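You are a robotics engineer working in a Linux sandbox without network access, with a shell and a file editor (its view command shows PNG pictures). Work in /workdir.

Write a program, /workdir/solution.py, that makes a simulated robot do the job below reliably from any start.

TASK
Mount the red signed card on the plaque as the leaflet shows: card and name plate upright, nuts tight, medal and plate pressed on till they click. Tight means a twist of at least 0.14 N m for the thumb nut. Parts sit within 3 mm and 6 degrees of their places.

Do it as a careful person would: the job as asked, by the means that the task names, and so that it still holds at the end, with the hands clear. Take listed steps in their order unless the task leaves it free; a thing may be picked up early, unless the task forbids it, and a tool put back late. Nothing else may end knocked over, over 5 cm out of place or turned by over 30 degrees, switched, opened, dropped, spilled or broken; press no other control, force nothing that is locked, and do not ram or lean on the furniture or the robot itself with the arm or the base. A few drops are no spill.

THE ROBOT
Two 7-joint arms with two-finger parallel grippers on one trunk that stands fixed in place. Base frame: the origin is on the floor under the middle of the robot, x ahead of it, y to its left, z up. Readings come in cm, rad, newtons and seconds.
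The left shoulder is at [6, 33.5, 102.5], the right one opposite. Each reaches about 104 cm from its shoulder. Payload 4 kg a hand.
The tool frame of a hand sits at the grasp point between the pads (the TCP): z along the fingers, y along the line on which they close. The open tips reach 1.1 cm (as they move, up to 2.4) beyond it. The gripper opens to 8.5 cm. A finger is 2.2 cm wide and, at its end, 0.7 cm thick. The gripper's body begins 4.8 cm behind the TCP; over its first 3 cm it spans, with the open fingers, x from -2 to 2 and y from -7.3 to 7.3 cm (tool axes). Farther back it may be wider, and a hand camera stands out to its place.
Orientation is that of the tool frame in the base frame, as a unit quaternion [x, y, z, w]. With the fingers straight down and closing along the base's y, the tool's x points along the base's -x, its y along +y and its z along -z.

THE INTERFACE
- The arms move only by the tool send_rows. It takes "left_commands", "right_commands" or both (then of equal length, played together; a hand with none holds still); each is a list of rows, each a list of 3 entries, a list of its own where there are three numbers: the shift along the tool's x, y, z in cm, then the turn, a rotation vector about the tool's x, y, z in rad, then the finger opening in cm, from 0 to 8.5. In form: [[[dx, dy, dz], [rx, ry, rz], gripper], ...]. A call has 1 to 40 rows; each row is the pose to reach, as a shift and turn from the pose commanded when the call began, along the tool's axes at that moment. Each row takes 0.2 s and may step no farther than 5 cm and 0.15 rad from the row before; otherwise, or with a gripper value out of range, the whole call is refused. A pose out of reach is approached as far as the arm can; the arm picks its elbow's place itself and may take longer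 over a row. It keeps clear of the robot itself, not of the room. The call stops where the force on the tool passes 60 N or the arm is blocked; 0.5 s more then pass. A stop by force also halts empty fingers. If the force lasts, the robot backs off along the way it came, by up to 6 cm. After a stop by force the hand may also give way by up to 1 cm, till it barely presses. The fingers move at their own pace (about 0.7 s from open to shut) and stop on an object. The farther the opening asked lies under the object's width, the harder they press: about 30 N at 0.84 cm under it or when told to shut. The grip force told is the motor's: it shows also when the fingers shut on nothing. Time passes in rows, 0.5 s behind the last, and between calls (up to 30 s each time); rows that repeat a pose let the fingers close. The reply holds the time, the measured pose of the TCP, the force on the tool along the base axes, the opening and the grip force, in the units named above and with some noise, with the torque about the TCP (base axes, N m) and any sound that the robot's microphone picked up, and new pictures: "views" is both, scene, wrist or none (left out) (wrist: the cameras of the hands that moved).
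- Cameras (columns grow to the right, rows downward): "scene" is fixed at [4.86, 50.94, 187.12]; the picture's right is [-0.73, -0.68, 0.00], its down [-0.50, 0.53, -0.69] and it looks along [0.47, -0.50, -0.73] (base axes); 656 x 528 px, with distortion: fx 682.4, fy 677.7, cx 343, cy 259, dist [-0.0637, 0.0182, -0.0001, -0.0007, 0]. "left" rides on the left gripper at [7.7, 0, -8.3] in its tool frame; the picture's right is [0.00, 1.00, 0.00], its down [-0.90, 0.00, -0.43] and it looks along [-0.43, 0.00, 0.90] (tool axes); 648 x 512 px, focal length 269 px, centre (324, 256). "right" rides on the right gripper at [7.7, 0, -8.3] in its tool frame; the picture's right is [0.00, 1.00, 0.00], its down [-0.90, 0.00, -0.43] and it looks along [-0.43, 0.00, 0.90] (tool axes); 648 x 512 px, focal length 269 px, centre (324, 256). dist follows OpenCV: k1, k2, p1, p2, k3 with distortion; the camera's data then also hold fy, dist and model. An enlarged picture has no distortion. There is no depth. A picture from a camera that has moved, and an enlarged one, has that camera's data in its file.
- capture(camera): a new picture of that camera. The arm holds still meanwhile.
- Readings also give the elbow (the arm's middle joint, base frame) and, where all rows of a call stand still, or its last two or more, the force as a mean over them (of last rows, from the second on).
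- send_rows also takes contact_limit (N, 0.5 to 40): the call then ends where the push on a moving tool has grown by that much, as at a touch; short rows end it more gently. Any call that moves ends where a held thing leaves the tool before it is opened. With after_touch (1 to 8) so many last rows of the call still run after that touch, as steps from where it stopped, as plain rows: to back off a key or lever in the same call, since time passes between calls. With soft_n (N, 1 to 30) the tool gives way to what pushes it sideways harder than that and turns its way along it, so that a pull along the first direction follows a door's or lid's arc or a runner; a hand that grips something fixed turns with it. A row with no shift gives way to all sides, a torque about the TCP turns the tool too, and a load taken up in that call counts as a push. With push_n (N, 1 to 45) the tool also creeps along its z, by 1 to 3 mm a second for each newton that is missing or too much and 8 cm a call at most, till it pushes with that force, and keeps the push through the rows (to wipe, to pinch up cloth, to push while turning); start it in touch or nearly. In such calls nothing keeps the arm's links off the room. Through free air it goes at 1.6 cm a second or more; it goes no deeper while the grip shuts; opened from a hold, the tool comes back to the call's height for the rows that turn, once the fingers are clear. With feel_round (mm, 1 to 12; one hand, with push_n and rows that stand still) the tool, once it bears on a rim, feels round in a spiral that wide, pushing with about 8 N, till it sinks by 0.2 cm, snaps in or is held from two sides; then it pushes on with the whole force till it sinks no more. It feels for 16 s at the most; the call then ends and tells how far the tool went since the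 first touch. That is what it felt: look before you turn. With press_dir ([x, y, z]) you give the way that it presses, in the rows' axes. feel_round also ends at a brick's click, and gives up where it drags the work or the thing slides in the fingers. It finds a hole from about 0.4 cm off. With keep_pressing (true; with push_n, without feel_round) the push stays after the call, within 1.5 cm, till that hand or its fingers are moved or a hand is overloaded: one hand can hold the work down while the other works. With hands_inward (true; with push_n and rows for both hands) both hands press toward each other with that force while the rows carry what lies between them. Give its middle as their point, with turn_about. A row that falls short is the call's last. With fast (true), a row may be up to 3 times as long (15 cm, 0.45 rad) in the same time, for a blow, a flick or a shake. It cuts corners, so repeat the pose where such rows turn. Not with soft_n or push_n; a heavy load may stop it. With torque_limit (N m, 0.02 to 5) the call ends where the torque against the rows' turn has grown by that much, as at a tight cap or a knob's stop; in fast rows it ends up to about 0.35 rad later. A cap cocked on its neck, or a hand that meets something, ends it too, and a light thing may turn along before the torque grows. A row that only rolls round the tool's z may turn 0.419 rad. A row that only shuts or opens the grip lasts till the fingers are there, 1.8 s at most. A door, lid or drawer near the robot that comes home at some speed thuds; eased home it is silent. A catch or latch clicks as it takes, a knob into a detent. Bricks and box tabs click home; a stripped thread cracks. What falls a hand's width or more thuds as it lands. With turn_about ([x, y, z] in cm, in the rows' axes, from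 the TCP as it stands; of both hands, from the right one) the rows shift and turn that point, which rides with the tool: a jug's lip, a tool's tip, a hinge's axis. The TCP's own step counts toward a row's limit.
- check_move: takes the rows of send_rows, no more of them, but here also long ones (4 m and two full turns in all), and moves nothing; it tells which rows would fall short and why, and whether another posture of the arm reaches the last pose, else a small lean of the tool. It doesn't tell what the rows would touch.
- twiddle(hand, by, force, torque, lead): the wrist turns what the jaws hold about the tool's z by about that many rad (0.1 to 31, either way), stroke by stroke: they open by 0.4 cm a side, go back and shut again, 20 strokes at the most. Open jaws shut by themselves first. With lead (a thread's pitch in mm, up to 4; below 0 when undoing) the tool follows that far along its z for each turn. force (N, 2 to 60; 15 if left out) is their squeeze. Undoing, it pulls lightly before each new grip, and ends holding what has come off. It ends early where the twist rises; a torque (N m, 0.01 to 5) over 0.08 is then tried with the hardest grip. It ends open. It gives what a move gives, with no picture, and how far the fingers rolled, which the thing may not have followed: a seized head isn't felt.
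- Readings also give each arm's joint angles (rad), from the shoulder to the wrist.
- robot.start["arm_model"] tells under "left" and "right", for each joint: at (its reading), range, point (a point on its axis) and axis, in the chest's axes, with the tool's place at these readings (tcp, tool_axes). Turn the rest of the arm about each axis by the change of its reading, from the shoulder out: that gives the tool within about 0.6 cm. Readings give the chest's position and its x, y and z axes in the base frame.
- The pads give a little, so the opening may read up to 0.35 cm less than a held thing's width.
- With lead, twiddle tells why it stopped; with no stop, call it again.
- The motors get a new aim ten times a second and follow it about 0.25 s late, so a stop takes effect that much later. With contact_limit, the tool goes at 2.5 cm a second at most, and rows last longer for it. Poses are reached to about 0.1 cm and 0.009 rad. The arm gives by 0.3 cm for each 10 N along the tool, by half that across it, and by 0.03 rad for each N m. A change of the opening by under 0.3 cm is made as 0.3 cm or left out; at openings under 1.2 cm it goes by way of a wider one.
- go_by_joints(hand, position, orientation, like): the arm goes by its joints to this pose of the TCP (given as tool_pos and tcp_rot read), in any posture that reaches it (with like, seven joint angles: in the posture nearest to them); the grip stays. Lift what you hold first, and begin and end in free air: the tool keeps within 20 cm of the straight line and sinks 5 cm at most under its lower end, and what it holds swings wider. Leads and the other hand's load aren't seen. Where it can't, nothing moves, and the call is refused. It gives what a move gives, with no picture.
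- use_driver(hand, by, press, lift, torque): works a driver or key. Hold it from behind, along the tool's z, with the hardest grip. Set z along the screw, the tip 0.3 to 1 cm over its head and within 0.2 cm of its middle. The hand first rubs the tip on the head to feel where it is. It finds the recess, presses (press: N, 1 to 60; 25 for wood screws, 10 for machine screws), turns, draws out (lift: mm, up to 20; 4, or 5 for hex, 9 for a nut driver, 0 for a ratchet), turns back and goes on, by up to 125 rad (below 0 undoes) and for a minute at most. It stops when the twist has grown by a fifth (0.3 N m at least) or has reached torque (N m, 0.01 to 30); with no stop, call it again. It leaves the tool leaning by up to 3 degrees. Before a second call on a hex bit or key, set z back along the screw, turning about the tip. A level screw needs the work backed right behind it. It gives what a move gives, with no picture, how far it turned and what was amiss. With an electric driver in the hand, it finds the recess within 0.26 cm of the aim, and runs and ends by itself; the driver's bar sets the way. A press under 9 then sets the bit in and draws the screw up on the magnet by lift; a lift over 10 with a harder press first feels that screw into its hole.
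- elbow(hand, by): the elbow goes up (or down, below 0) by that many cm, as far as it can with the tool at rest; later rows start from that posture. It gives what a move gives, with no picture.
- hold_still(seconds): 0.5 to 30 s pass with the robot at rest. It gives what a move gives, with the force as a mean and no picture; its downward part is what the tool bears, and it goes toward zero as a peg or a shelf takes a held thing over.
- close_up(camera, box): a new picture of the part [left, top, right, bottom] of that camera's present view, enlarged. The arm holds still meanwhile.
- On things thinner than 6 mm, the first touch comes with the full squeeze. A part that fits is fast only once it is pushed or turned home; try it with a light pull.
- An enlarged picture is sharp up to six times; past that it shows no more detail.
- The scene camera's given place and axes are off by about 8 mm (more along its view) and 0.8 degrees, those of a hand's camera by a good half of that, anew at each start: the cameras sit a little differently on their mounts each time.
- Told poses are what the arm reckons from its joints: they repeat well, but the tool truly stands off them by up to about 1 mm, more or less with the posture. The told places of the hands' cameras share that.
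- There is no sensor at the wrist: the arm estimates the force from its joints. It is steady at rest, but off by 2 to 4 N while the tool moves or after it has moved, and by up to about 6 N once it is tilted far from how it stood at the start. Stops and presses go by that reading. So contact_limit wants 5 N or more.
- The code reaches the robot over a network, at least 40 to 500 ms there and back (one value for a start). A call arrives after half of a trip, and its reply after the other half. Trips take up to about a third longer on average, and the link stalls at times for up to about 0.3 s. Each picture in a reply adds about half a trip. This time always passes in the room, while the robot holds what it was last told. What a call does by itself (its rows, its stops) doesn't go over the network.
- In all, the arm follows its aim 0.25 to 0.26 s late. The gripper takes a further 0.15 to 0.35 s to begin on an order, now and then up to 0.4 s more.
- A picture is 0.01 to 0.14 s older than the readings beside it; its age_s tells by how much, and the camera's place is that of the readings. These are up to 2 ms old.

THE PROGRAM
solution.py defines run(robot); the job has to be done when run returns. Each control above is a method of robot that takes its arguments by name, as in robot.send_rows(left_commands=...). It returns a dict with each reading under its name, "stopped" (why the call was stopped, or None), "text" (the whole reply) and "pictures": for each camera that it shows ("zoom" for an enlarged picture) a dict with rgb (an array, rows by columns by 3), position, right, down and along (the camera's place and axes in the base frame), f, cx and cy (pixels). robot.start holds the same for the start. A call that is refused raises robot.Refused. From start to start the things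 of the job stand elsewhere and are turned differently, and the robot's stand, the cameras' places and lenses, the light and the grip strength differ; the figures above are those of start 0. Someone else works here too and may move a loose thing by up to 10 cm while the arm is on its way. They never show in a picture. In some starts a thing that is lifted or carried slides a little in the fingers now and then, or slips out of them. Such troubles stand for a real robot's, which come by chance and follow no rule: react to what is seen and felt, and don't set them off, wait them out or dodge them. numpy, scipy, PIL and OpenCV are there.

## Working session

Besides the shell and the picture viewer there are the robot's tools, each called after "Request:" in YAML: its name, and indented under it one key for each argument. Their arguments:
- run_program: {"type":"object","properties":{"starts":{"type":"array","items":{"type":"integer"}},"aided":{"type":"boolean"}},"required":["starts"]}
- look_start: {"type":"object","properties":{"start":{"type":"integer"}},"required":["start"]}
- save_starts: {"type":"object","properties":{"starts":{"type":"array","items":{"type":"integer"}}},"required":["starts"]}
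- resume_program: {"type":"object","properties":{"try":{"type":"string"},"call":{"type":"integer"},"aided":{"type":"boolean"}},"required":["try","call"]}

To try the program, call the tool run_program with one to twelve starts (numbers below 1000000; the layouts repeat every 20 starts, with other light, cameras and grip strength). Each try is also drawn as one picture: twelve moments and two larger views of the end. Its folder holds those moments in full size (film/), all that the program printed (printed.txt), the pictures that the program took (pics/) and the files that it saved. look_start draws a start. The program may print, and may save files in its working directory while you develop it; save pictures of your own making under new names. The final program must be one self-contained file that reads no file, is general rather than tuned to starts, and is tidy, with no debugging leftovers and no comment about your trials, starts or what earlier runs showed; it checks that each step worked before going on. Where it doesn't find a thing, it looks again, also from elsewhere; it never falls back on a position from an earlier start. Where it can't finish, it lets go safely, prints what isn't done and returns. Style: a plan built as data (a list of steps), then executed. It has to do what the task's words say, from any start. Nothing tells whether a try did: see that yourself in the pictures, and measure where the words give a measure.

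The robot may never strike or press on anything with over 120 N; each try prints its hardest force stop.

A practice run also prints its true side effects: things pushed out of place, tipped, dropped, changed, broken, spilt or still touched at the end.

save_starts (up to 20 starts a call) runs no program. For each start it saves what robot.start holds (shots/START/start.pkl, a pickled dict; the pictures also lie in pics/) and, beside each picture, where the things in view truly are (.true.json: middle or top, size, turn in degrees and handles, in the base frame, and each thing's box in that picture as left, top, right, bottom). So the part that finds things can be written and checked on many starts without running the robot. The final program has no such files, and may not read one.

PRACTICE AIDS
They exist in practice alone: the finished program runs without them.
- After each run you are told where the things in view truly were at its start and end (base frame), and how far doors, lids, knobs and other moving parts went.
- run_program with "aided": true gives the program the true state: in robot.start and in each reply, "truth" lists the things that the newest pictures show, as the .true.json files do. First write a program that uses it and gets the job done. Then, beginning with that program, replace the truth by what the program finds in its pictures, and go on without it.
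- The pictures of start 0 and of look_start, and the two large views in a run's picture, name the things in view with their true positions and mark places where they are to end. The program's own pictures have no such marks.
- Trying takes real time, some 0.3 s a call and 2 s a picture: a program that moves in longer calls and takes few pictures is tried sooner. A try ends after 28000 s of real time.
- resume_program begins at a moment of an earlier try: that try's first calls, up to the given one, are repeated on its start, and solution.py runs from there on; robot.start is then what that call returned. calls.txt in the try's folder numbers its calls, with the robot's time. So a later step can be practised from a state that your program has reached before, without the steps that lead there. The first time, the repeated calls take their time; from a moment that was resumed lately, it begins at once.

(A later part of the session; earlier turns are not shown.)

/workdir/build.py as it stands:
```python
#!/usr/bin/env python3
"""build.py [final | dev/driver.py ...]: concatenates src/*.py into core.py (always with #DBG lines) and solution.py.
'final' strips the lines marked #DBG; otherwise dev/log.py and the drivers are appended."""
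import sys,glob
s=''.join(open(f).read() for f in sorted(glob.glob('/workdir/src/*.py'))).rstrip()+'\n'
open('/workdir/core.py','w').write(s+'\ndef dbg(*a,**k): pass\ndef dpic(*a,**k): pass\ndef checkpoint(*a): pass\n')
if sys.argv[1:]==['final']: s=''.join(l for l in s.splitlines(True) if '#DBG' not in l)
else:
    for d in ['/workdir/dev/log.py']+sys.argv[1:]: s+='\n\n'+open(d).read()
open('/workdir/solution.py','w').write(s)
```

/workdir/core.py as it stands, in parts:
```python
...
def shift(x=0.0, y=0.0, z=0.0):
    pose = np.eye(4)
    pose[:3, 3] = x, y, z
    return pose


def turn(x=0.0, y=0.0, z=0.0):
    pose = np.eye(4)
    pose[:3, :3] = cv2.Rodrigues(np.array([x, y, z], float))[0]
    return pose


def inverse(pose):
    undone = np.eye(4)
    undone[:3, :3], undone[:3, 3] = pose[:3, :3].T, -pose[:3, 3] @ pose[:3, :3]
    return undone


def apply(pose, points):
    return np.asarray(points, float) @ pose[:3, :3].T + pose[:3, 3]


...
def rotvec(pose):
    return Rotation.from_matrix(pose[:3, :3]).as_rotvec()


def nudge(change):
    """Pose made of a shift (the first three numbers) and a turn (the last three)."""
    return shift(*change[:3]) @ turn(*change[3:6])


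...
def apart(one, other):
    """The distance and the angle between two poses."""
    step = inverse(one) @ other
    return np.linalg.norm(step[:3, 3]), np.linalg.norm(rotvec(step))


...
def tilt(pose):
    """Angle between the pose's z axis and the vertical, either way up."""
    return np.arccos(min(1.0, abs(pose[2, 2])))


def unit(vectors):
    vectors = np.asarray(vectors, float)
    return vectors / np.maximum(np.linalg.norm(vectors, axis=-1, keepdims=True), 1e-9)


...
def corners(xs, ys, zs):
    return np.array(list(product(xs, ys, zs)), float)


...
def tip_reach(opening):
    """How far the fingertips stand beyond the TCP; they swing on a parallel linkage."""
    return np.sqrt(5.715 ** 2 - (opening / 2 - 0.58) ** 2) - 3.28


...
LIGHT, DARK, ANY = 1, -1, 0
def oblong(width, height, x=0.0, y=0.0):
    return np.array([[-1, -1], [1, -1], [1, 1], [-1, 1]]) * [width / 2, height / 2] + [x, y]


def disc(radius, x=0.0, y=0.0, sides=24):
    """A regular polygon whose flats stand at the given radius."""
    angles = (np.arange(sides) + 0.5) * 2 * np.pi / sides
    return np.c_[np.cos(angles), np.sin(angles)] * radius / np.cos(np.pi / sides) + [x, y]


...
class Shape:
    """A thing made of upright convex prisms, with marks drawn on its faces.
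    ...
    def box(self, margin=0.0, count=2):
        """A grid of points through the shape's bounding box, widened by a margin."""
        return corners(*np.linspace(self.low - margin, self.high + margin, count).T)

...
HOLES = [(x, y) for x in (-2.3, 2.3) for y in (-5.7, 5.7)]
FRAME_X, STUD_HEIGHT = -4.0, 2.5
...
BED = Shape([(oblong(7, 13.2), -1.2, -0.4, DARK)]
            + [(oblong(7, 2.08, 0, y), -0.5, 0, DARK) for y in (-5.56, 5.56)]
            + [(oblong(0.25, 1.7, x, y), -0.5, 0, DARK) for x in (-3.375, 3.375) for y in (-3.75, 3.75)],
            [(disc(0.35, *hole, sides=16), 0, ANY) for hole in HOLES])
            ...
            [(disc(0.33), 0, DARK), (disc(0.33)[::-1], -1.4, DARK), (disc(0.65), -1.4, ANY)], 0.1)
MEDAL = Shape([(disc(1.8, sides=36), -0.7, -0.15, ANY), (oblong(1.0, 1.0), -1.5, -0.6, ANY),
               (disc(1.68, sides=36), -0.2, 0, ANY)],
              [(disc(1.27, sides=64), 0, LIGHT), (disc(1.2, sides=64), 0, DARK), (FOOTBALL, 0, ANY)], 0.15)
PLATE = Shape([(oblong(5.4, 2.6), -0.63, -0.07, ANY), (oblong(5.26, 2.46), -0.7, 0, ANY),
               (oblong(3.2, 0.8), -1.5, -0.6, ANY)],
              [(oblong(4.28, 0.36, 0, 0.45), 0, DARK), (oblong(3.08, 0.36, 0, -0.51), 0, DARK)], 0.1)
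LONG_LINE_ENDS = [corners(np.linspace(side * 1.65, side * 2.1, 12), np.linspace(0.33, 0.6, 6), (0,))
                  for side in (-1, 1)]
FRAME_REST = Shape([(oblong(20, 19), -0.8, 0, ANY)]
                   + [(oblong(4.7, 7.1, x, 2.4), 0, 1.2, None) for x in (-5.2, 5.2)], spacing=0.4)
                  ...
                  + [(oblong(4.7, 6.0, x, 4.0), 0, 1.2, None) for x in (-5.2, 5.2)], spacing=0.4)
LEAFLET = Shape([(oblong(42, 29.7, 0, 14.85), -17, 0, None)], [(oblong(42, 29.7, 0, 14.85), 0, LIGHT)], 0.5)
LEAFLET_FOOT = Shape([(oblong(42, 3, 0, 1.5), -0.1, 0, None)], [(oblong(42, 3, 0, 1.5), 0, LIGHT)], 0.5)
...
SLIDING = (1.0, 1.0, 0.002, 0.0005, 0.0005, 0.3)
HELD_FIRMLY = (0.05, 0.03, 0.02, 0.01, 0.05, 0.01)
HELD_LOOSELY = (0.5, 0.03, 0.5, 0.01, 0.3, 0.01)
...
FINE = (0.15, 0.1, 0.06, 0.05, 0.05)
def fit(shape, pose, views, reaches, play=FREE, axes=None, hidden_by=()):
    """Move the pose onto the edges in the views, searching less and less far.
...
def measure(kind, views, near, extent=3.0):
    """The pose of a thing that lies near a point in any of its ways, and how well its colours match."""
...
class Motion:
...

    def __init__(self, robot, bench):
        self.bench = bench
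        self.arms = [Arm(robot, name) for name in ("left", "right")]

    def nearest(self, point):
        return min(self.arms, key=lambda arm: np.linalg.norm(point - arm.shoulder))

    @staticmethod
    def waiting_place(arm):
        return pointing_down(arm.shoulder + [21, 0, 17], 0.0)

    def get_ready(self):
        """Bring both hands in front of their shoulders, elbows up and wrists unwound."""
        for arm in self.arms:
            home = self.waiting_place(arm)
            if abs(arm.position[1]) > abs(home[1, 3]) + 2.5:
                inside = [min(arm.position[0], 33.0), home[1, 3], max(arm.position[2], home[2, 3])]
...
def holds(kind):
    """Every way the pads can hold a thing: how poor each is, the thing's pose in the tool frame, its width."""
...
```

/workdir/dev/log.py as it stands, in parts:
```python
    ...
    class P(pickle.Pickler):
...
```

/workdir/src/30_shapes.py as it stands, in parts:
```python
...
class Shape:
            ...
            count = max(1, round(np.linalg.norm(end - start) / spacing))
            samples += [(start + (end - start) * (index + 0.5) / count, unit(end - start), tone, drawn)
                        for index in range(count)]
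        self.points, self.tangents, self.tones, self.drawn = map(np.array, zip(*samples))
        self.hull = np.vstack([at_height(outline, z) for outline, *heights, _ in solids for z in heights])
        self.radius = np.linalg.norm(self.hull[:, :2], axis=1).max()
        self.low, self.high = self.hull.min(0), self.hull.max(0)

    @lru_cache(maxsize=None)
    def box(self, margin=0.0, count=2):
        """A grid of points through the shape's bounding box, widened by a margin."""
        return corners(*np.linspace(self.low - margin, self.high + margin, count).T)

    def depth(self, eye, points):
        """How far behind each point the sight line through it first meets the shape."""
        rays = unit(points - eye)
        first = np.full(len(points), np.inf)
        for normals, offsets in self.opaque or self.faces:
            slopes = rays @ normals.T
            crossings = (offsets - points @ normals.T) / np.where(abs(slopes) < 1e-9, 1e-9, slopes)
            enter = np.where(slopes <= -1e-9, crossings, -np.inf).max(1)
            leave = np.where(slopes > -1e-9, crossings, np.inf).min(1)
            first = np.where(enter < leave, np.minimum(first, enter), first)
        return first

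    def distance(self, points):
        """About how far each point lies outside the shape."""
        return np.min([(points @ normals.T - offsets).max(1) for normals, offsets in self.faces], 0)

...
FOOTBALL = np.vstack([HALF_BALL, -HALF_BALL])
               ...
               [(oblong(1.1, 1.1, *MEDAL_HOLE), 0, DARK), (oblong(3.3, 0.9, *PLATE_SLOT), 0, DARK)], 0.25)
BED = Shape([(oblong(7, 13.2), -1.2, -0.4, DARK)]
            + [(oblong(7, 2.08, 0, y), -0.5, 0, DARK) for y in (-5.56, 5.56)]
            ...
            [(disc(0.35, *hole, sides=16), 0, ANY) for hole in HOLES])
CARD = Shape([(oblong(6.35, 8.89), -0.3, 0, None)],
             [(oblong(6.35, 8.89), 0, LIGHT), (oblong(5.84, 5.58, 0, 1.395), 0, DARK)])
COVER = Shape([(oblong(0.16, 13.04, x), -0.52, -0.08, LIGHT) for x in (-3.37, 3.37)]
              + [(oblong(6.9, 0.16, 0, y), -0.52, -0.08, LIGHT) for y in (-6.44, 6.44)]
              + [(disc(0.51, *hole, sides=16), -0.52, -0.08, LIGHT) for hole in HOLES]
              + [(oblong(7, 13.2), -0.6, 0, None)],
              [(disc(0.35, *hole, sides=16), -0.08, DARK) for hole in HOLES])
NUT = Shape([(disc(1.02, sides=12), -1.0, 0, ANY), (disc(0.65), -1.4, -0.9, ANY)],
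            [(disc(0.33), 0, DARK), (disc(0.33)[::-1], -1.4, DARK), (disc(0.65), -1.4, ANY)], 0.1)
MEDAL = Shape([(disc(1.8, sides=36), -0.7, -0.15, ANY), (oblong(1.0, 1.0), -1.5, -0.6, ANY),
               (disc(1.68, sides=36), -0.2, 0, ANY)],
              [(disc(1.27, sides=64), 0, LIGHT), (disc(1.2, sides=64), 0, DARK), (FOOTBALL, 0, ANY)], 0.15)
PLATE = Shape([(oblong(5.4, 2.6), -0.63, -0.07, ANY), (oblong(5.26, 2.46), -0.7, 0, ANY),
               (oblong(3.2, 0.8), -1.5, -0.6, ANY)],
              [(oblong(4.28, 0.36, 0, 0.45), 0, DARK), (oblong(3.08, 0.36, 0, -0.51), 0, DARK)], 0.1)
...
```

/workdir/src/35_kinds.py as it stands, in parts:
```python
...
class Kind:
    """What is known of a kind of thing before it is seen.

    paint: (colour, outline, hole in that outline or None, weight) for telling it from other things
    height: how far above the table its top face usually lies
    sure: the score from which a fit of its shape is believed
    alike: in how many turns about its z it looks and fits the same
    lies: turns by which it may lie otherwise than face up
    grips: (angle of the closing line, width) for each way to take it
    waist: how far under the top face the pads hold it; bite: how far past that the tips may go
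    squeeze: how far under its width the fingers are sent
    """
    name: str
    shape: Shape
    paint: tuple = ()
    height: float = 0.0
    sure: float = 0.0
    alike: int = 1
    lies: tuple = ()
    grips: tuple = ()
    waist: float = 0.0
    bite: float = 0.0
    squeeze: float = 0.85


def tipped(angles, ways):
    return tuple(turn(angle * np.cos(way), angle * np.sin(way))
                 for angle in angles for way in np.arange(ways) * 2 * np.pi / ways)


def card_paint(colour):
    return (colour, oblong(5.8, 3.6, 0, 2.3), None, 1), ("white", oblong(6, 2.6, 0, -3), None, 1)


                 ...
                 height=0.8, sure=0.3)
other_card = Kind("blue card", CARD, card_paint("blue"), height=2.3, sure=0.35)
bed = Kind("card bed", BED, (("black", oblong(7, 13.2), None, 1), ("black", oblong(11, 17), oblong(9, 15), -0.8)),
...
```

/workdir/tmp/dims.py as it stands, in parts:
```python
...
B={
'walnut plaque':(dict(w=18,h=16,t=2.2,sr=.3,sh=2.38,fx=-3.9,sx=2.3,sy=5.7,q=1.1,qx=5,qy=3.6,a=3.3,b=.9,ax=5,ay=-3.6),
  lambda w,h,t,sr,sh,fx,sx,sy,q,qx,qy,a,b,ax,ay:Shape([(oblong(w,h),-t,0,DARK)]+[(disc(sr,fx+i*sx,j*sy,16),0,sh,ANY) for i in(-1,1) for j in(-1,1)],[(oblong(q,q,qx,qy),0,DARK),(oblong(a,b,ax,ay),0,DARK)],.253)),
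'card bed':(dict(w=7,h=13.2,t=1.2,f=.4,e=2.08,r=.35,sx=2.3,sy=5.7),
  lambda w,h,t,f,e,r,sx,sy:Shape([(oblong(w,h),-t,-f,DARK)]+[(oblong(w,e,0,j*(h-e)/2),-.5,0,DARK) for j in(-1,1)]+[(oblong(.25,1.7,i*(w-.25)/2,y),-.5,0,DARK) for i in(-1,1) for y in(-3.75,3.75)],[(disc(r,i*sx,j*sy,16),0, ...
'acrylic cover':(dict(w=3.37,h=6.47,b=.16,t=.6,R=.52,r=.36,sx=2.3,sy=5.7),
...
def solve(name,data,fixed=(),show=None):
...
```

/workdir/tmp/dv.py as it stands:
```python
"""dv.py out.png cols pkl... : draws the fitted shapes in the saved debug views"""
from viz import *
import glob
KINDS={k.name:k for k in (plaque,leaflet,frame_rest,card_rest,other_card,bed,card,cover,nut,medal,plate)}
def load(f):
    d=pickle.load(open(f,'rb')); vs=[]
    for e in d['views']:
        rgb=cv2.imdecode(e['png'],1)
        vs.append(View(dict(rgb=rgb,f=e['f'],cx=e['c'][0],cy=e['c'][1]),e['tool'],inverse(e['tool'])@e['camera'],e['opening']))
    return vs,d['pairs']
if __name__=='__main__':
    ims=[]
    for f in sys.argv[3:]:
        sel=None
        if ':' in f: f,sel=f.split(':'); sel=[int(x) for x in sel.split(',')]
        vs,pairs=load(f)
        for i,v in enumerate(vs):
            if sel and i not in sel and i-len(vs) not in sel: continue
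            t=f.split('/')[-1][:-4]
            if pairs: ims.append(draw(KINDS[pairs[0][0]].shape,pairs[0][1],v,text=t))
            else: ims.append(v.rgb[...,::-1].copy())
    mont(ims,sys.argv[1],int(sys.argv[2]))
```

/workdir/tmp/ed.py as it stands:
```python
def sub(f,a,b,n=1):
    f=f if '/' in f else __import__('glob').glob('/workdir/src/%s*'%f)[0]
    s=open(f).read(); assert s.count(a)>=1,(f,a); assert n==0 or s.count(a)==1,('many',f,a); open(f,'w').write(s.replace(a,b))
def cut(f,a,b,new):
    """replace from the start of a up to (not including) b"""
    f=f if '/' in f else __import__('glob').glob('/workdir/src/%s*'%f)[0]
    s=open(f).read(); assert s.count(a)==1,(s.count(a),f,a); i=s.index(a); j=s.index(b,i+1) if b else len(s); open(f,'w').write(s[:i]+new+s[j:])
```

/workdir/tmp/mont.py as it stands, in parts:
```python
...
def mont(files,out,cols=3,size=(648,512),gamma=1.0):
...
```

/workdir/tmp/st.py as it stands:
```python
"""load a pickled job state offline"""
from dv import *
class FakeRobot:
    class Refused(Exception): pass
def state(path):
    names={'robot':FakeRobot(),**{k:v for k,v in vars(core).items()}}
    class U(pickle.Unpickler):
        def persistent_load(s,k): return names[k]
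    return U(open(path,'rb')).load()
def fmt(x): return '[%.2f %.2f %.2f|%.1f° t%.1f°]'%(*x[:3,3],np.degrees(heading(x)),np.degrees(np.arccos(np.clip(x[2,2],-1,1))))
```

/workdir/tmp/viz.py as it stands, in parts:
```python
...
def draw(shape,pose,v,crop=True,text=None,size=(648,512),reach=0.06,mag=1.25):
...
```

View /tmp/a.png

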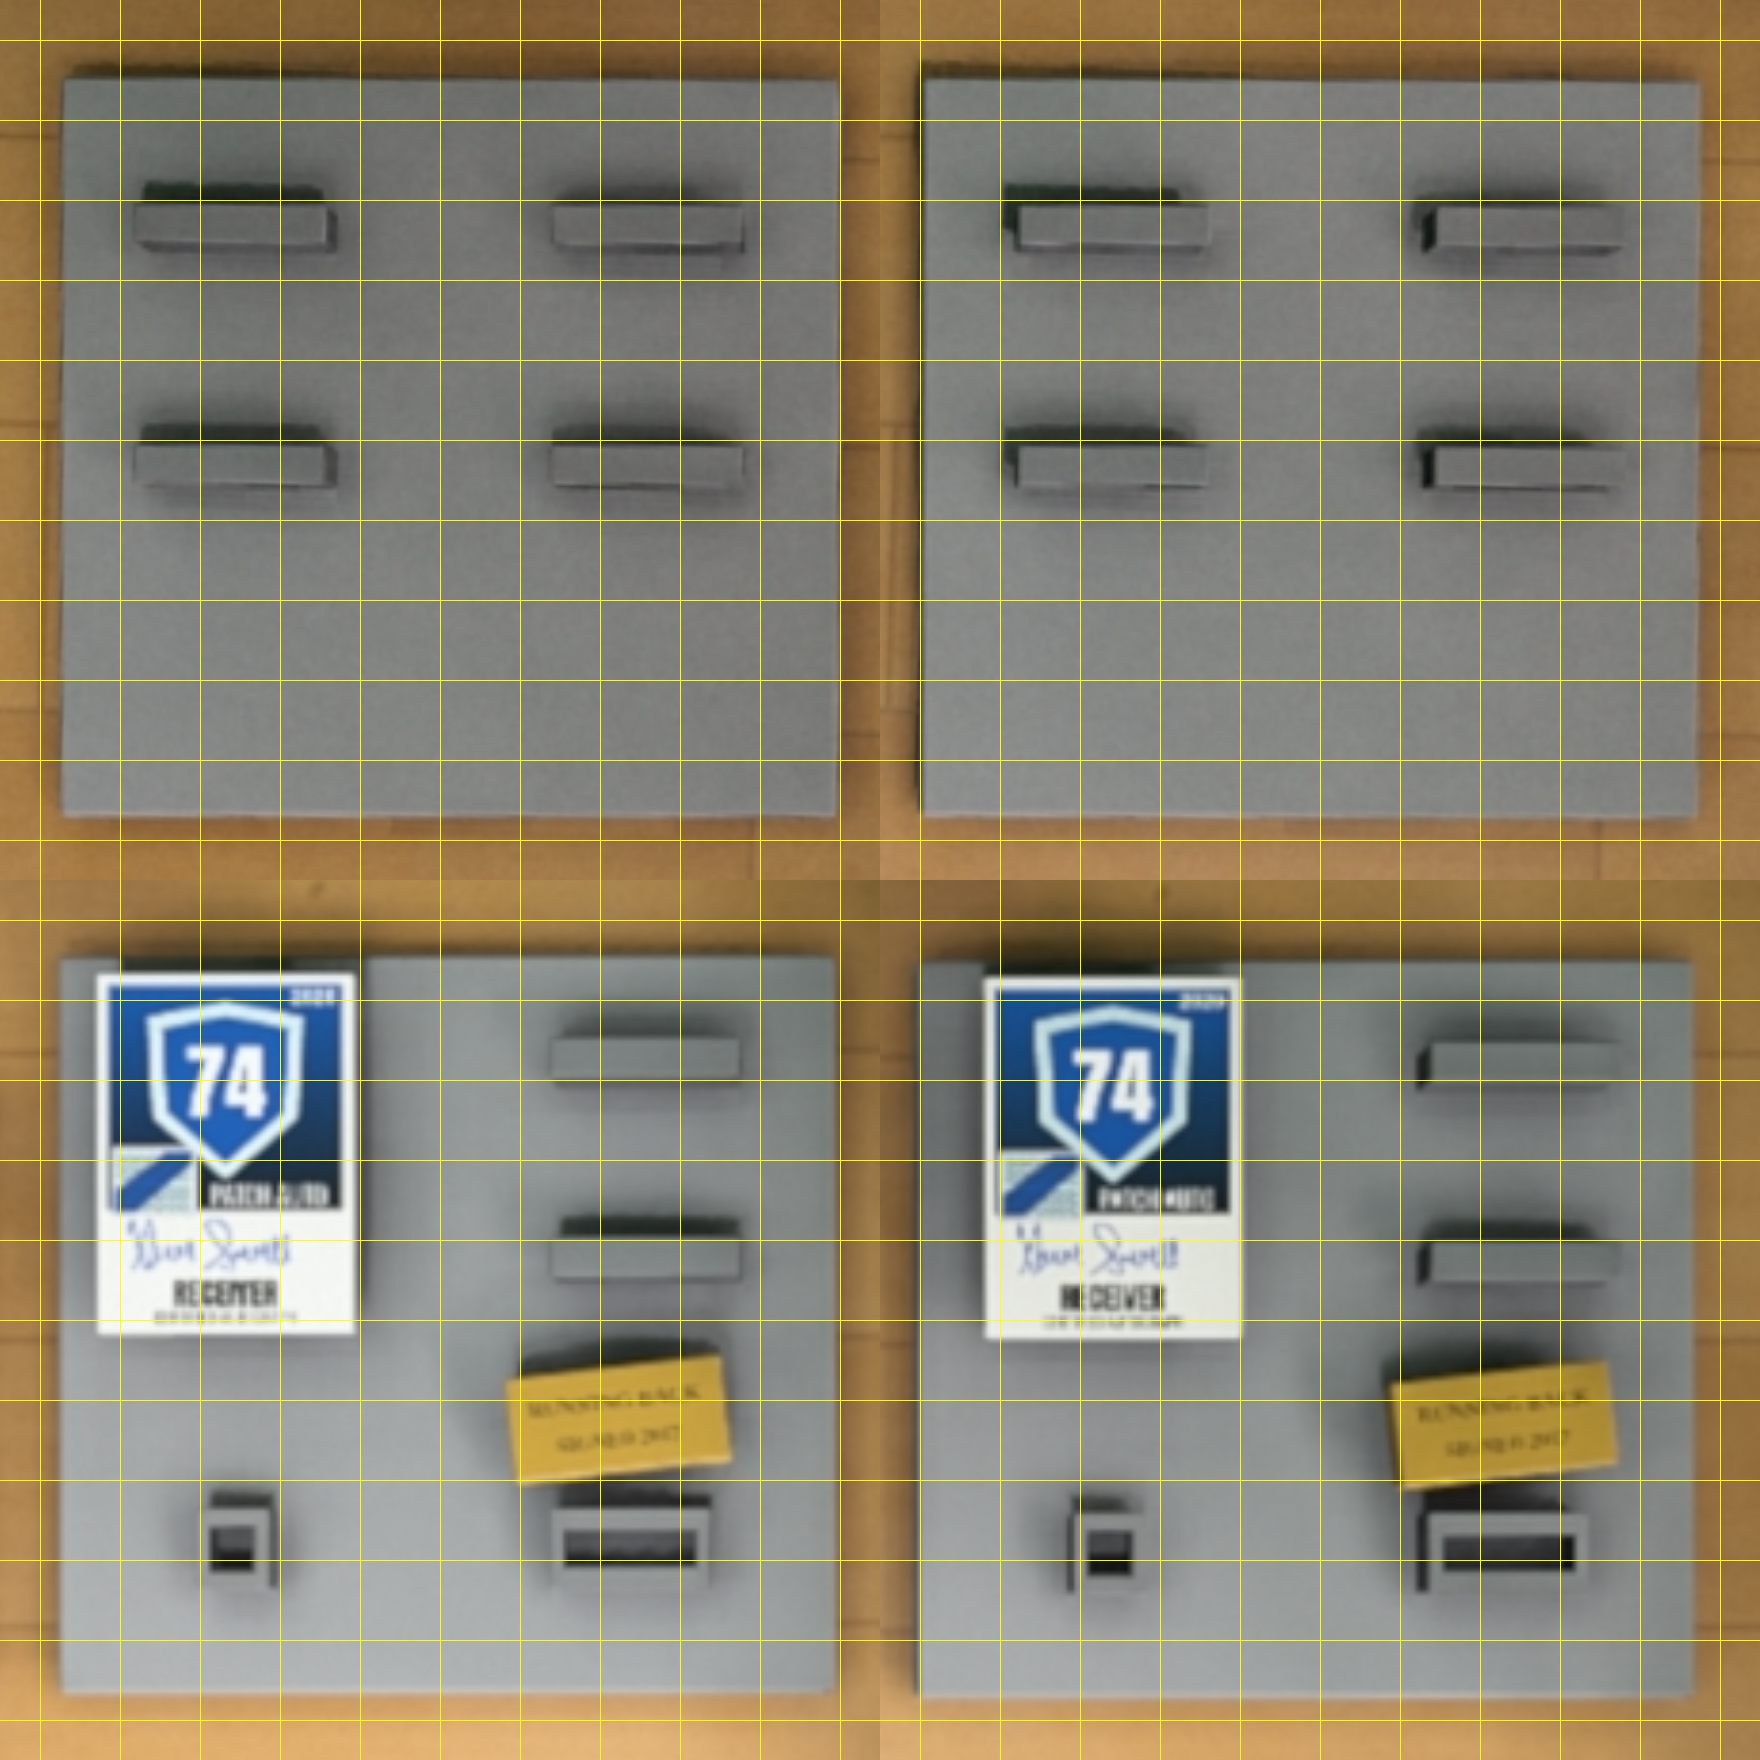

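```bash
cd /workdir/tmp && python - <<'E'
from st import *
import dims
from dims import *
B['name plate']=(dict(w=5.4,h=2.6,t=.75,c=.07,a=4.28,ay=.45,ah=.36,b=3.08,by=-.51,bh=.36),lambda w,h,t,c,a,ay,ah,b,by,bh:Shape([(oblong(w,h),-t+c,-c,ANY),(oblong(w-2*c,h-2*c),-t,0,ANY)],[(oblong(a,ah,0,ay),0,DARK),(oblong(b,bh,0,by),0,DARK)],.1037))
for name,tag in (('name plate','name_plate'),('football medal','medal')):
    data=[]
    for f in sorted(glob.glob(f'../runs/017_*/dbg/*confirm_{tag}.pkl')):
        vs,p=load(f); data.append((p[0][1],vs))
    for fixed in ((),('w',) if 'plate' in name else ('R',)):
        try: solve(name,data,fixed)
        except Exception as e: print(e)
E
```

```text
name plate {'w': 5.333, 'h': 2.582, 't': 0.882, 'c': 0.08, 'a': 4.167, 'ay': 0.439, 'ah': 0.362, 'b': 3.036, 'by': -0.51, 'bh': 0.34} tilts [0.5 0.6 0.2 0.5 0.4 0.8] z [94.49 94.51 95.33 95.33 95.36 95.37]
   scores [0.59 0.55 0.52 0.52 0.57 0.59]
name plate {'w': 5.4, 'h': 2.596, 't': 0.904, 'c': 0.117, 'a': 4.195, 'ay': 0.434, 'ah': 0.36, 'b': 3.035, 'by': -0.511, 'bh': 0.337} tilts [1.2 0.8 1.1 1.2 0.9 0.3] z [94.49 94.51 95.33 95.32 95.35 95.38]
   scores [0.56 0.55 0.52 0.48 0.55 0.53]
football medal {'R': 1.792, 'h': 0.747, 'k': 0.151, 'ro': 1.264, 'ri': 1.204, 'a': 0.999, 'b': 0.577, 'e': 1.914} tilts [9.7 0.3] z [95.34 94.52]
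   scores [0.82 0.58]
football medal {'R': 1.79, 'h': 0.754, 'k': 0.145, 'ro': 1.264, 'ri': 1.204, 'a': 0.999, 'b': 0.577, 'e': 1.915} tilts [9.7 0.3] z [95.34 94.52]
   scores [0.82 0.58]
```

```bash
cd /workdir/tmp && cat ed.py
python - <<'E'
from ed import *
sub('30','''MEDAL = Shape([(disc(1.8, sides=36), -0.7, -0.15, ANY), (oblong(1.0, 1.0), -1.5, -0.6, ANY),''','''MEDAL = Shape([(disc(1.8, sides=36), -0.76, -0.15, ANY), (oblong(1.0, 1.0), -1.5, -0.7, ANY),''')
sub('30','''PLATE = Shape([(oblong(5.4, 2.6), -0.63, -0.07, ANY), (oblong(5.26, 2.46), -0.7, 0, ANY),
               (oblong(3.2, 0.8), -1.5, -0.6, ANY)],
              [(oblong(4.28, 0.36, 0, 0.45), 0, DARK), (oblong(3.08, 0.36, 0, -0.51), 0, DARK)], 0.1)''','''PLATE = Shape([(oblong(5.4, 2.6), -0.78, -0.08, ANY), (oblong(5.24, 2.44), -0.8, 0, ANY),
               (oblong(3.2, 0.8), -1.5, -0.7, ANY)],
              [(oblong(4.2, 0.36, 0, 0.44), 0, DARK), (oblong(3.04, 0.34, 0, -0.51), 0, DARK)], 0.1)''')
cut('30','FRAME_REST = ','LEAFLET = ','''FRAME_RAILS, CARD_RAILS = [(x, 2.4) for x in (-5.2, 5.2)], [(x, 4.0) for x in (-5.2, 5.2)]
RAIL_HEIGHT = 1.2
FRAME_REST = Shape([(oblong(20, 19), -0.8, 0, ANY)]
                   + [(oblong(4.8, 1.2, x, y + gap), 0, RAIL_HEIGHT, None) for x, y in FRAME_RAILS for gap in (-3, 3)],
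                   spacing=0.4)
CARD_REST = Shape([(oblong(20, 19), -0.8, 0, ANY), (oblong(1.9, 1.9, -5.0, -5.6), 0, 1.1, None),
                   (oblong(4.0, 1.8, 4.8, -5.6), 0, 1.1, None)]
                  + [(oblong(4.8, 1.2, x, y + gap), 0, RAIL_HEIGHT, None) for x, y in CARD_RAILS for gap in (-2.5, 2.5)],
                  spacing=0.4)
''')
E
cd .. && ./build.py && cd tmp && cat > t_hold.py <<'E'
from st import *
import sys
for f in sorted(glob.glob(sys.argv[1])):
    (view,),((name,pose),)=load(f); kind=KINDS[name]; tool=view.tool
    cand=[(h,w) for c,h,w in zip(*holds(kind)) if abs(w-view.opening)<.3 and c==0]
    held=min(cand,key=lambda hw:sum(np.multiply(apart(tool@hw[0],pose),(1,5))))[0]
    pad=shift(z=tip_reach(view.opening)-.3)
    firm=fit(kind.shape,tool@held,[view],FINE,HELD_FIRMLY,tool)
    slides=[tool@pad@shift(x,0,z)@turn(y=a)@inverse(pad)@held for x,z,a in product((-.5,0,.5),(0,.4),(-.2,0,.2))]
    loose=max((fit(kind.shape,p,[view],(0.35,0.25,*FINE),HELD_LOOSELY,tool) for p in slides),key=lambda f:f.score)
    print(f[8:],*['%.2f'%q.score+str((inverse(tool)@q.pose-held)[:3,3].round(2))+'%.1f'%np.degrees(rotvec(inverse(tool)@q.pose@inverse(held)))[1] for q in(firm,loose)])
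E
python t_hold.py '../runs/017*/dbg/*hold_name*'; python t_hold.py '../runs/01[57]*/dbg/*hold_card_bed*'
```

```text
def sub(f,a,b,n=1):
    f=f if '/' in f else __import__('glob').glob('/workdir/src/%s*'%f)[0]
    s=open(f).read(); assert s.count(a)>=1,(f,a); assert n==0 or s.count(a)==1,('many',f,a); open(f,'w').write(s.replace(a,b))
def cut(f,a,b,new):
    """replace from the start of a up to (not including) b"""
    f=f if '/' in f else __import__('glob').glob('/workdir/src/%s*'%f)[0]
    s=open(f).read(); assert s.count(a)==1,(s.count(a),f,a); i=s.index(a); j=s.index(b,i+1) if b else len(s); open(f,'w').write(s[:i]+new+s[j:])
017_start60/dbg/0471_hold_name_plate.pkl 0.69[-0.11  0.02 -0.01]-0.0 0.70[-0.14  0.02  0.05]-0.4
017_start60/dbg/0475_hold_name_plate.pkl 0.72[-0.11  0.02 -0.01]-0.1 0.72[-0.13  0.02  0.03]-0.3
017_start66/dbg/0433_hold_name_plate.pkl 0.56[-0.01 -0.   -0.  ]-5.1 0.62[-0.11 -0.01  0.16]-8.4
017_start66/dbg/0469_hold_name_plate.pkl 0.64[ 0.02 -0.01 -0.  ]-6.3 0.65[-0.01 -0.    0.04]-7.7
017_start66/dbg/0472_hold_name_plate.pkl 0.66[-0.02 -0.01 -0.  ]-1.1 0.67[-0.07 -0.01  0.06]-1.8
017_start66/dbg/0506_hold_name_plate.pkl 0.65[ 0.05 -0.01  0.  ]-6.9 0.67[ 0.01 -0.01  0.06]-7.9
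017_start66/dbg/0509_hold_name_plate.pkl 0.64[ 0.01 -0.    0.  ]-0.9 0.65[-0.03 -0.01  0.06]-1.6
017_start66/dbg/0515_hold_name_plate.pkl 0.64[ 0.05 -0.    0.  ]-6.9 0.66[-0.   -0.01  0.08]-8.1
017_start66/dbg/0533_hold_name_plate.pkl 0.64[-0.01 -0.    0.  ]-0.3 0.67[-0.09 -0.    0.11]-1.5
017_start66/dbg/0536_hold_name_plate.pkl 0.57[ 0.03 -0.    0.  ]-5.5 0.61[-0.07 -0.01  0.15]-7.7
015_start64/dbg/0146_hold_card_bed.pkl 0.53[-0.04 -0.   -0.02]-0.2 0.54[-0.04 -0.01 -0.03]-0.1
015_start65/dbg/0146_hold_card_bed.pkl 0.49[0.03 0.02 0.01]-0.1 0.46[-0.06  0.02  0.06]0.2
015_start65/dbg/0149_hold_card_bed.pkl 0.44[-0.05  0.03  0.01]-0.5 0.43[-0.06  0.02  0.06]0.1
015_start65/dbg/0157_hold_card_bed.pkl 0.42[-0.05  0.03  0.01]-0.3 0.44[-0.06  0.01  0.07]0.2
015_start65/dbg/0165_hold_card_bed.pkl 0.45[-0.05  0.03  0.01]-0.3 0.45[-0.06  0.02  0.06]0.2
015_start65/dbg/0173_hold_card_bed.pkl 0.44[-0.05  0.03  0.01]-0.4 0.44[-0.06  0.01  0.06]0.2
015_start65/dbg/0181_hold_card_bed.pkl 0.45[-0.05  0.03  0.01]-0.4 0.43[-0.07  0.02  0.06]0.2
017_start60/dbg/0152_hold_card_bed.pkl 0.56[-0.01 -0.06  0.  ]0.5 0.56[-0.01 -0.06  0.  ]0.5
017_start60/dbg/0155_hold_card_bed.pkl 0.33[ 0.01 -0.06  0.  ]0.5 0.41[-0.18 -0.06  0.02]0.6
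017_start66/dbg/0153_hold_card_bed.pkl 0.55[-0.08  0.   -0.01]0.1 0.55[-0.08  0.   -0.02]0.1
017_start66/dbg/0156_hold_card_bed.pkl 0.43[-0.08  0.   -0.  ]0.0 0.46[-0.07  0.02 -0.04]-0.3
017_start67/dbg/0143_hold_card_bed.pkl 0.53[-0.02  0.01  0.02]-0.4 0.55[-0.03  0.01  0.04]-0.4
017_start67/dbg/0146_hold_card_bed.pkl 0.42[-0.01  0.02  0.01]-0.4 0.46[-0.19  0.01  0.08]0.1
```

```bash
cd /workdir/tmp && ls ../runs/015_start6[45]/dbg | tr '\n' ' '; python - <<'E'
from st import *
fs=['017_start60/dbg/0146_confirm_card_bed.pkl:0','017_start60/dbg/0155_hold_card_bed.pkl:0','017_start60/dbg/0169_accept_card_bed.pkl:0','017_start66/dbg/0170_accept_card_bed.pkl:1']+[f[8:]+':0' for f in (sorted(glob.glob('../runs/015_start64/dbg/*inspect_card_bed*'))[-1],sorted(glob.glob('../runs/015_start65/dbg/*inspect_card_bed*'))[-1])]
ims=[]
for f in fs:
    f,i=f.split(':'); vs,p=load('../runs/'+f); v=vs[int(i)]
    v.rgb=(255*(v.rgb/255)**.55).astype(np.uint8)
    ims.append(draw(BED,p[0][1],v,text=f,mag=1.15))
mont(ims,'/tmp/a.png',3)
E
```

```text
../runs/015_start64/dbg: 0015_overview.pkl 0063_inspect_plaque.pkl 0076_overview.pkl 0082_inspect_red_card.pkl 0088_inspect_blue_card.pkl 0094_inspect_medal.pkl 0100_inspect_name_plate.pkl 0107_inspect_cover.pkl 0113_inspect_card_bed.pkl 0119_inspect_thumb_nut.pkl 0125_inspect_thumb_nut.pkl 0131_inspect_thumb_nut.pkl 0137_inspect_thumb_nut.pkl 0140_confirm_card_bed.pkl 0146_hold_card_bed.pkl 0153_inspect_card_bed.pkl 0166_overview.pkl 0173_inspect_card_bed.pkl  ../runs/015_start65/dbg: 0015_overview.pkl 0063_inspect_plaque.pkl 0076_overview.pkl 0082_inspect_red_card.pkl 0088_inspect_blue_card.pkl 0094_inspect_medal.pkl 0100_inspect_name_plate.pkl 0107_inspect_cover.pkl 0113_inspect_card_bed.pkl 0119_inspect_thumb_nut.pkl 0125_inspect_thumb_nut.pkl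 0131_inspect_thumb_nut.pkl 0137_inspect_thumb_nut.pkl 0140_confirm_card_bed.pkl 0146_hold_card_bed.pkl 0149_hold_card_bed.pkl 0151_confirm_plaque.pkl 0157_hold_card_bed.pkl 0159_confirm_plaque.pkl 0165_hold_card_bed.pkl 0167_confirm_plaque.pkl 0173_hold_card_bed.pkl 0175_confirm_plaque.pkl 0181_hold_card_bed.pkl 0183_confirm_plaque.pkl 0192_inspect_card_bed.pkl 
```

View /tmp/a.png

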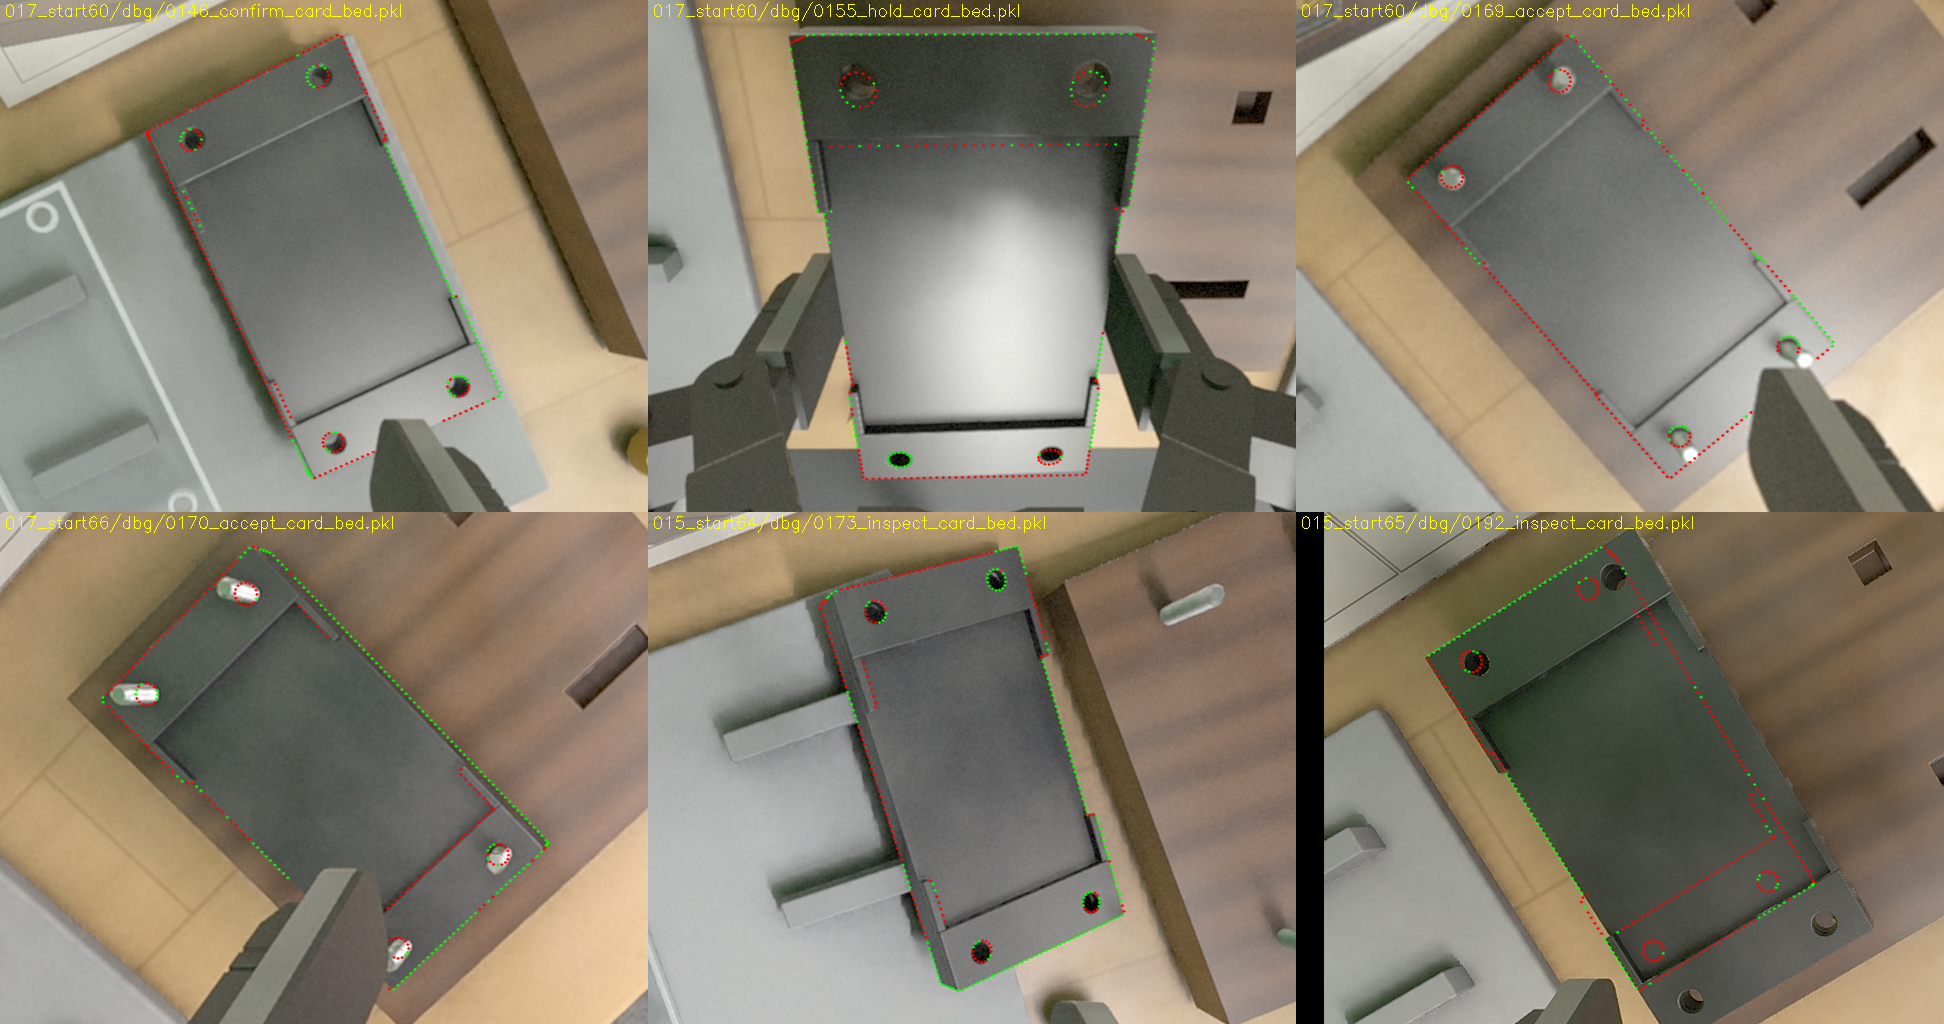

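```bash
cd /workdir/tmp && cat t_meas.py | head -30; cat > t_bed.py <<'E'
from st import *
import sys
def mk(tone,crease,holes=ANY,r=.35):
    return Shape([(oblong(7, 13.2), -1.2, -0.4, tone)]
            + [(oblong(7, 2.08, 0, y), -0.5, 0, tone) for y in (-5.56, 5.56)]
            + [(oblong(0.25, 1.7, x, y), -0.5, 0, tone) for x in (-3.375, 3.375) for y in (-3.75, 3.75)],
            [(disc(r, *hole, sides=16), 0, holes) for hole in HOLES]+crease)
ends=[(oblong(7, 2.08, 0, y), 0, ANY) for y in (-5.56, 5.56)]
line=[(np.array([[-3.2,y],[3.2,y]]),0,ANY) for y in(-4.52,4.52)]
M={'old':mk(DARK,[]),'any':mk(ANY,[]),'ends':mk(ANY,ends),'line':mk(ANY,line)}
for f in sorted(glob.glob('../runs/01[4-7]*/dbg/*card_bed.pkl')):
    if 'hold' in f or 'confirm' in f: continue
    vs,p=load(f); P=p[0][1]
    if '0192' in f: P=shift(z=2.7)@P
    out=[]
    for n,sh in M.items():
        if '0192' in f: P=measure(replace(bed,shape=sh),vs,P[:3,3])[0].pose
        q=max((fit(sh,shift(z=dz)@P,vs,(.3,.2,*FINE)) for dz in(-.3,0,.3)),key=lambda q:q.score)
        rng=np.random.default_rng(0)
        w=[fit(sh,P@nudge(rng.normal(size=6)*[1,1,1.5,.1,.1,.1]),vs,(.6,.4,.2,*FINE)) for _ in range(25)]
        w=max([x.score for x in w if np.abs(apply(x.pose,sh.box())-apply(q.pose,sh.box())).max()>.5]+[0])
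        e=''
        if 'accept' in f: e=str((inverse(p[1][1]@shift(FRAME_X,0,1.2))@q.pose)[:3,3].round(2))
        out.append('%s %.2f/%.2f z%.2f t%.1f%s'%(n,q.score,w,q.pose[2,3],np.degrees(tilt(q.pose)),e))
    print(f[8:-13].replace('/dbg',''),' | '.join(out))
E
python t_bed.py
```

```text
from viz import *
M=pickle.load(open('mounts.pkl','rb'))
only=sys.argv[1:]; import os; rng=np.random.default_rng(int(os.environ.get("S",0))); ims=[]; R={}
for s in range(40,52):
    L=[e for e in pickle.load(open(f'../data/d{s}.pkl','rb')) if not isinstance(e['tag'],str)]; T=truths(s)
    for a,b in zip(L[::2],L[1::2]):
        n,c=a['tag']; k,dz=KN[n]
        if only and not any(o in n for o in only): continue
        t=min(T,key=lambda t:np.linalg.norm(np.subtract(t['centre'],c)))
        vs=[V(e,M[s,e['hand']]) for e in(a,b)]; t0=time.time()
        near=np.r_[np.array(c[:2])+rng.normal(0,.5,2),93+k.height+rng.uniform(-1,1)*float(os.environ.get("H",0))]
        f,sc=measure(k,vs,near); dt=time.time()-t0
        p=2*np.pi/k.alike
        mid=apply(f.pose,[0,0,-dz])
        yaw=np.degrees((heading(f.pose)-np.radians(t['yaw'])+p/2)%p-p/2)
        tl=np.degrees(np.arccos(f.pose[2,2]))
        R.setdefault(n,[]).append((s,f.score,sc,*(mid-c),yaw,tl,t['tilt'],dt))
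        bad=np.linalg.norm(mid-c)>.25 or abs(tl-t['tilt'])>4 or (abs(yaw)>3 and k is not nut)
        if bad:
            print(s,n,'%.2f %.2f'%(f.score,sc),mid-c,'yaw %.1f tilt %.0f/%d'%(yaw,tl,t['tilt']))
            ims+= [draw(k.shape,f.pose,v,text=f'{s} {n} {f.score:.2f}',size=(324,256),mag=1.6) for v in vs]
for n,r in R.items():
    r=np.array(r); print(n,len(r),'score',np.sort(r[:,1])[:4],'sweep',np.sort(r[:,2])[:4],'med err',np.median(r[:,3:7],0),'t %.1f'%r[:,-1].mean())
if ims: mont(ims[:30],'a.png',6,(324,256))
015_start64/0113_inspect old 0.40/0.27 z96.11 t0.4 | any 0.55/0.35 z96.11 t0.3 | ends 0.53/0.34 z96.11 t0.3 | line 0.57/0.36 z96.13 t0.1
015_start64/0153_inspect old 0.21/0.18 z94.30 t14.1 | any 0.23/0.21 z94.31 t14.1 | ends 0.24/0.23 z94.32 t14.0 | line 0.20/0.22 z94.34 t13.8
015_start64/0173_inspect old 0.52/0.23 z95.09 t18.5 | any 0.64/0.30 z95.08 t18.3 | ends 0.60/0.38 z95.08 t18.3 | line 0.57/0.40 z95.10 t18.4
015_start65/0113_inspect old 0.39/0.28 z96.16 t0.3 | any 0.53/0.31 z96.17 t1.1 | ends 0.55/0.32 z96.17 t0.9 | line 0.61/0.38 z96.18 t0.6
015_start65/0192_inspect old 0.43/0.27 z98.76 t0.7 | any 0.59/0.35 z98.77 t0.8 | ends 0.59/0.38 z98.76 t0.6 | line 0.60/0.36 z98.82 t0.7
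017_start60/0113_inspect old 0.37/0.24 z96.07 t0.5 | any 0.48/0.28 z96.06 t0.5 | ends 0.48/0.33 z96.06 t0.4 | line 0.50/0.35 z96.07 t0.4
017_start60/0169_accept old 0.26/0.26 z96.28 t1.8[ 0.03  0.09 -0.02] | any 0.38/0.28 z96.27 t1.0[ 0.03  0.05 -0.03] | ends 0.37/0.27 z96.32 t1.3[0.05 0.04 0.01] | line 0.43/0.30 z96.34 t1.5[0.06 0.03 0.04]
017_start66/0114_inspect old 0.42/0.28 z96.12 t0.1 | any 0.56/0.36 z96.12 t0.2 | ends 0.56/0.37 z96.12 t0.1 | line 0.54/0.38 z96.12 t0.6
017_start66/0170_accept old 0.29/0.27 z96.35 t0.8[-0.07  0.09 -0.02] | any 0.42/0.28 z96.40 t0.8[-0.06  0.04  0.02] | ends 0.46/0.33 z96.43 t0.5[-0.04  0.04  0.05] | line 0.53/0.38 z96.43 t0.4[-0.05  0.04  0.05]
017_start67/0110_inspect old 0.41/0.29 z96.18 t0.3 | any 0.59/0.36 z96.18 t0.4 | ends 0.56/0.38 z96.18 t0.5 | line 0.59/0.37 z96.21 t0.4
017_start67/0160_accept old 0.34/0.21 z96.43 t1.4[-0.04  0.06  0.04] | any 0.40/0.26 z96.42 t1.0[-0.03  0.04  0.04] | ends 0.41/0.27 z96.44 t0.9[-0.02  0.02  0.06] | line 0.46/0.35 z96.47 t0.9[-0.01  0.    0.09]
```

```bash
cd /workdir/tmp && python - <<'E'
from ed import *
# ---- shapes
cut('30','    def depth(self, eye, points):','    def distance(','''    def meets(self, points, rays, solids):
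        """How far along each ray from its point it first meets one of the solids."""
        first = np.full(len(points), np.inf)
        for normals, offsets in solids:
            slopes = rays @ normals.T
            crossings = (offsets - points @ normals.T) / np.where(abs(slopes) < 1e-9, 1e-9, slopes)
            enter = np.where(slopes <= -1e-9, crossings, -np.inf).max(1)
            leave = np.where(slopes > -1e-9, crossings, np.inf).min(1)
            first = np.where(enter < leave, np.minimum(first, enter), first)
        return first

    def depth(self, eye, points):
        """How far behind each point the sight line through it first meets the shape."""
        return self.meets(points, unit(points - eye), self.opaque or self.faces)

''')
sub('30','''    def meets(self, points, rays, solids):''','''    @staticmethod
    def meets(points, rays, solids):''')
cut('30','BED = Shape','CARD = Shape','''BED = Shape([(oblong(7, 13.2), -1.2, -0.4, ANY)]
            + [(oblong(7, 2.08, 0, y), -0.5, 0, ANY) for y in (-5.56, 5.56)]
            + [(oblong(0.25, 1.7, x, y), -0.5, 0, ANY) for x in (-3.375, 3.375) for y in (-3.75, 3.75)],
            [(disc(0.35, *hole, sides=16), 0, ANY) for hole in HOLES]
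            + [(np.array([(-3.2, y), (3.2, y)]), 0, ANY) for y in (-4.52, 4.52)])
''')
sub('30','''    @staticmethod
    def meets(''','''    @lru_cache(maxsize=None)
    def filling(self):
        """Points close together all through the shape."""
        counts = np.ceil((self.high - self.low) / 0.4).astype(int) + 1
        points = corners(*map(np.linspace, self.low, self.high, counts))
        return points[self.distance(points) < 0.01]

    @staticmethod
    def meets(''')
# ---- kinds
sub('35','''    grips: (angle of the closing line, width) for each way to take it
''','''    grips: (angle of the closing line, width, how far off the middle it may run) for each way to take it
''')
cut('35','other_card = ','other_card = '[:0] or None,'''other_card = Kind("blue card", CARD, card_paint("blue"), height=2.3, sure=0.42)
bed = Kind("card bed", BED, (("black", oblong(7, 13.2), None, 1), ("black", oblong(11, 17), oblong(9, 15), -0.8)),
           height=3.2, sure=0.36, alike=2, lies=tipped([0.25], 4), grips=((0, 7.0, 5.4),), waist=0.8, bite=0.3)
card = Kind("red card", CARD, card_paint("red"), height=2.3, sure=0.42, lies=tipped([0.25, 0.5], 4),
            grips=((0, 6.35, 3.3),), waist=0.15, bite=0.25, squeeze=0.42)
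cover = Kind("cover", COVER, (("line", oblong(7.0, 13.2), oblong(6.4, 12.6), 1),),
             height=2.6, sure=0.34, alike=2, lies=tipped([0.25], 4), grips=((0, 7.0, 5.4),), waist=0.3, bite=0.22)
nut = Kind("thumb nut", NUT, (("yellow", disc(0.95), disc(0.35), 1), ("yellow", disc(2.3), disc(1.5), -1)),
           height=1.6, sure=0.36, alike=12, lies=tipped([0.8], 8) + tipped([np.pi / 2], 16) + (turn(x=np.pi),),
           grips=tuple((step * np.pi / 6, 2.06, 0.0) for step in range(6)), waist=0.5, bite=0.5)
medal = Kind("medal", MEDAL,
             (("green", disc(1.5), disc(0.9), 1), ("red", FOOTBALL, None, 1), ("green", disc(2.8), disc(2.1), -1)),
             height=1.9, sure=0.42, alike=2, lies=tipped([0.45], 6),
             grips=tuple((step * np.pi / 12, 3.6, 0.0) for step in range(12)), waist=0.45, bite=0.28)
plate = Kind("name plate", PLATE, (("yellow", oblong(5.2, 2.3), None, 1), ("yellow", oblong(8, 5.2), oblong(6.2, 3.4), -1)),
             height=1.9, sure=0.38, lies=tipped([0.3, 0.65], 2) + (turn(y=0.45), turn(y=-0.45)),
             grips=((0, 5.4, 0.0), (np.pi / 2, 2.6, 2.1)), waist=0.4, bite=0.33)


''')
# ---- fit
sub('40','HELD_FIRMLY = (0.05, 0.03, 0.02, 0.01, 0.05, 0.01)','HELD_FIRMLY = (0.05, 0.03, 0.01, 0.01, 0.006, 0.01)')
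E
tail -5 ../src/30_shapes.py | cat -A | cut -c1-60; head -3 ../src/35_kinds.py
```

```text
LEAFLET = Shape([(oblong(42, 29.7, 0, 14.85), -17, 0, None)]
LEAFLET_FOOT = Shape([(oblong(42, 3, 0, 1.5), -0.1, 0, None)
LEAFLET_SLOPE = 1.10$
$
$
@dataclass(frozen=True, eq=False)
class Kind:
    """What is known of a kind of thing before it is seen.
```

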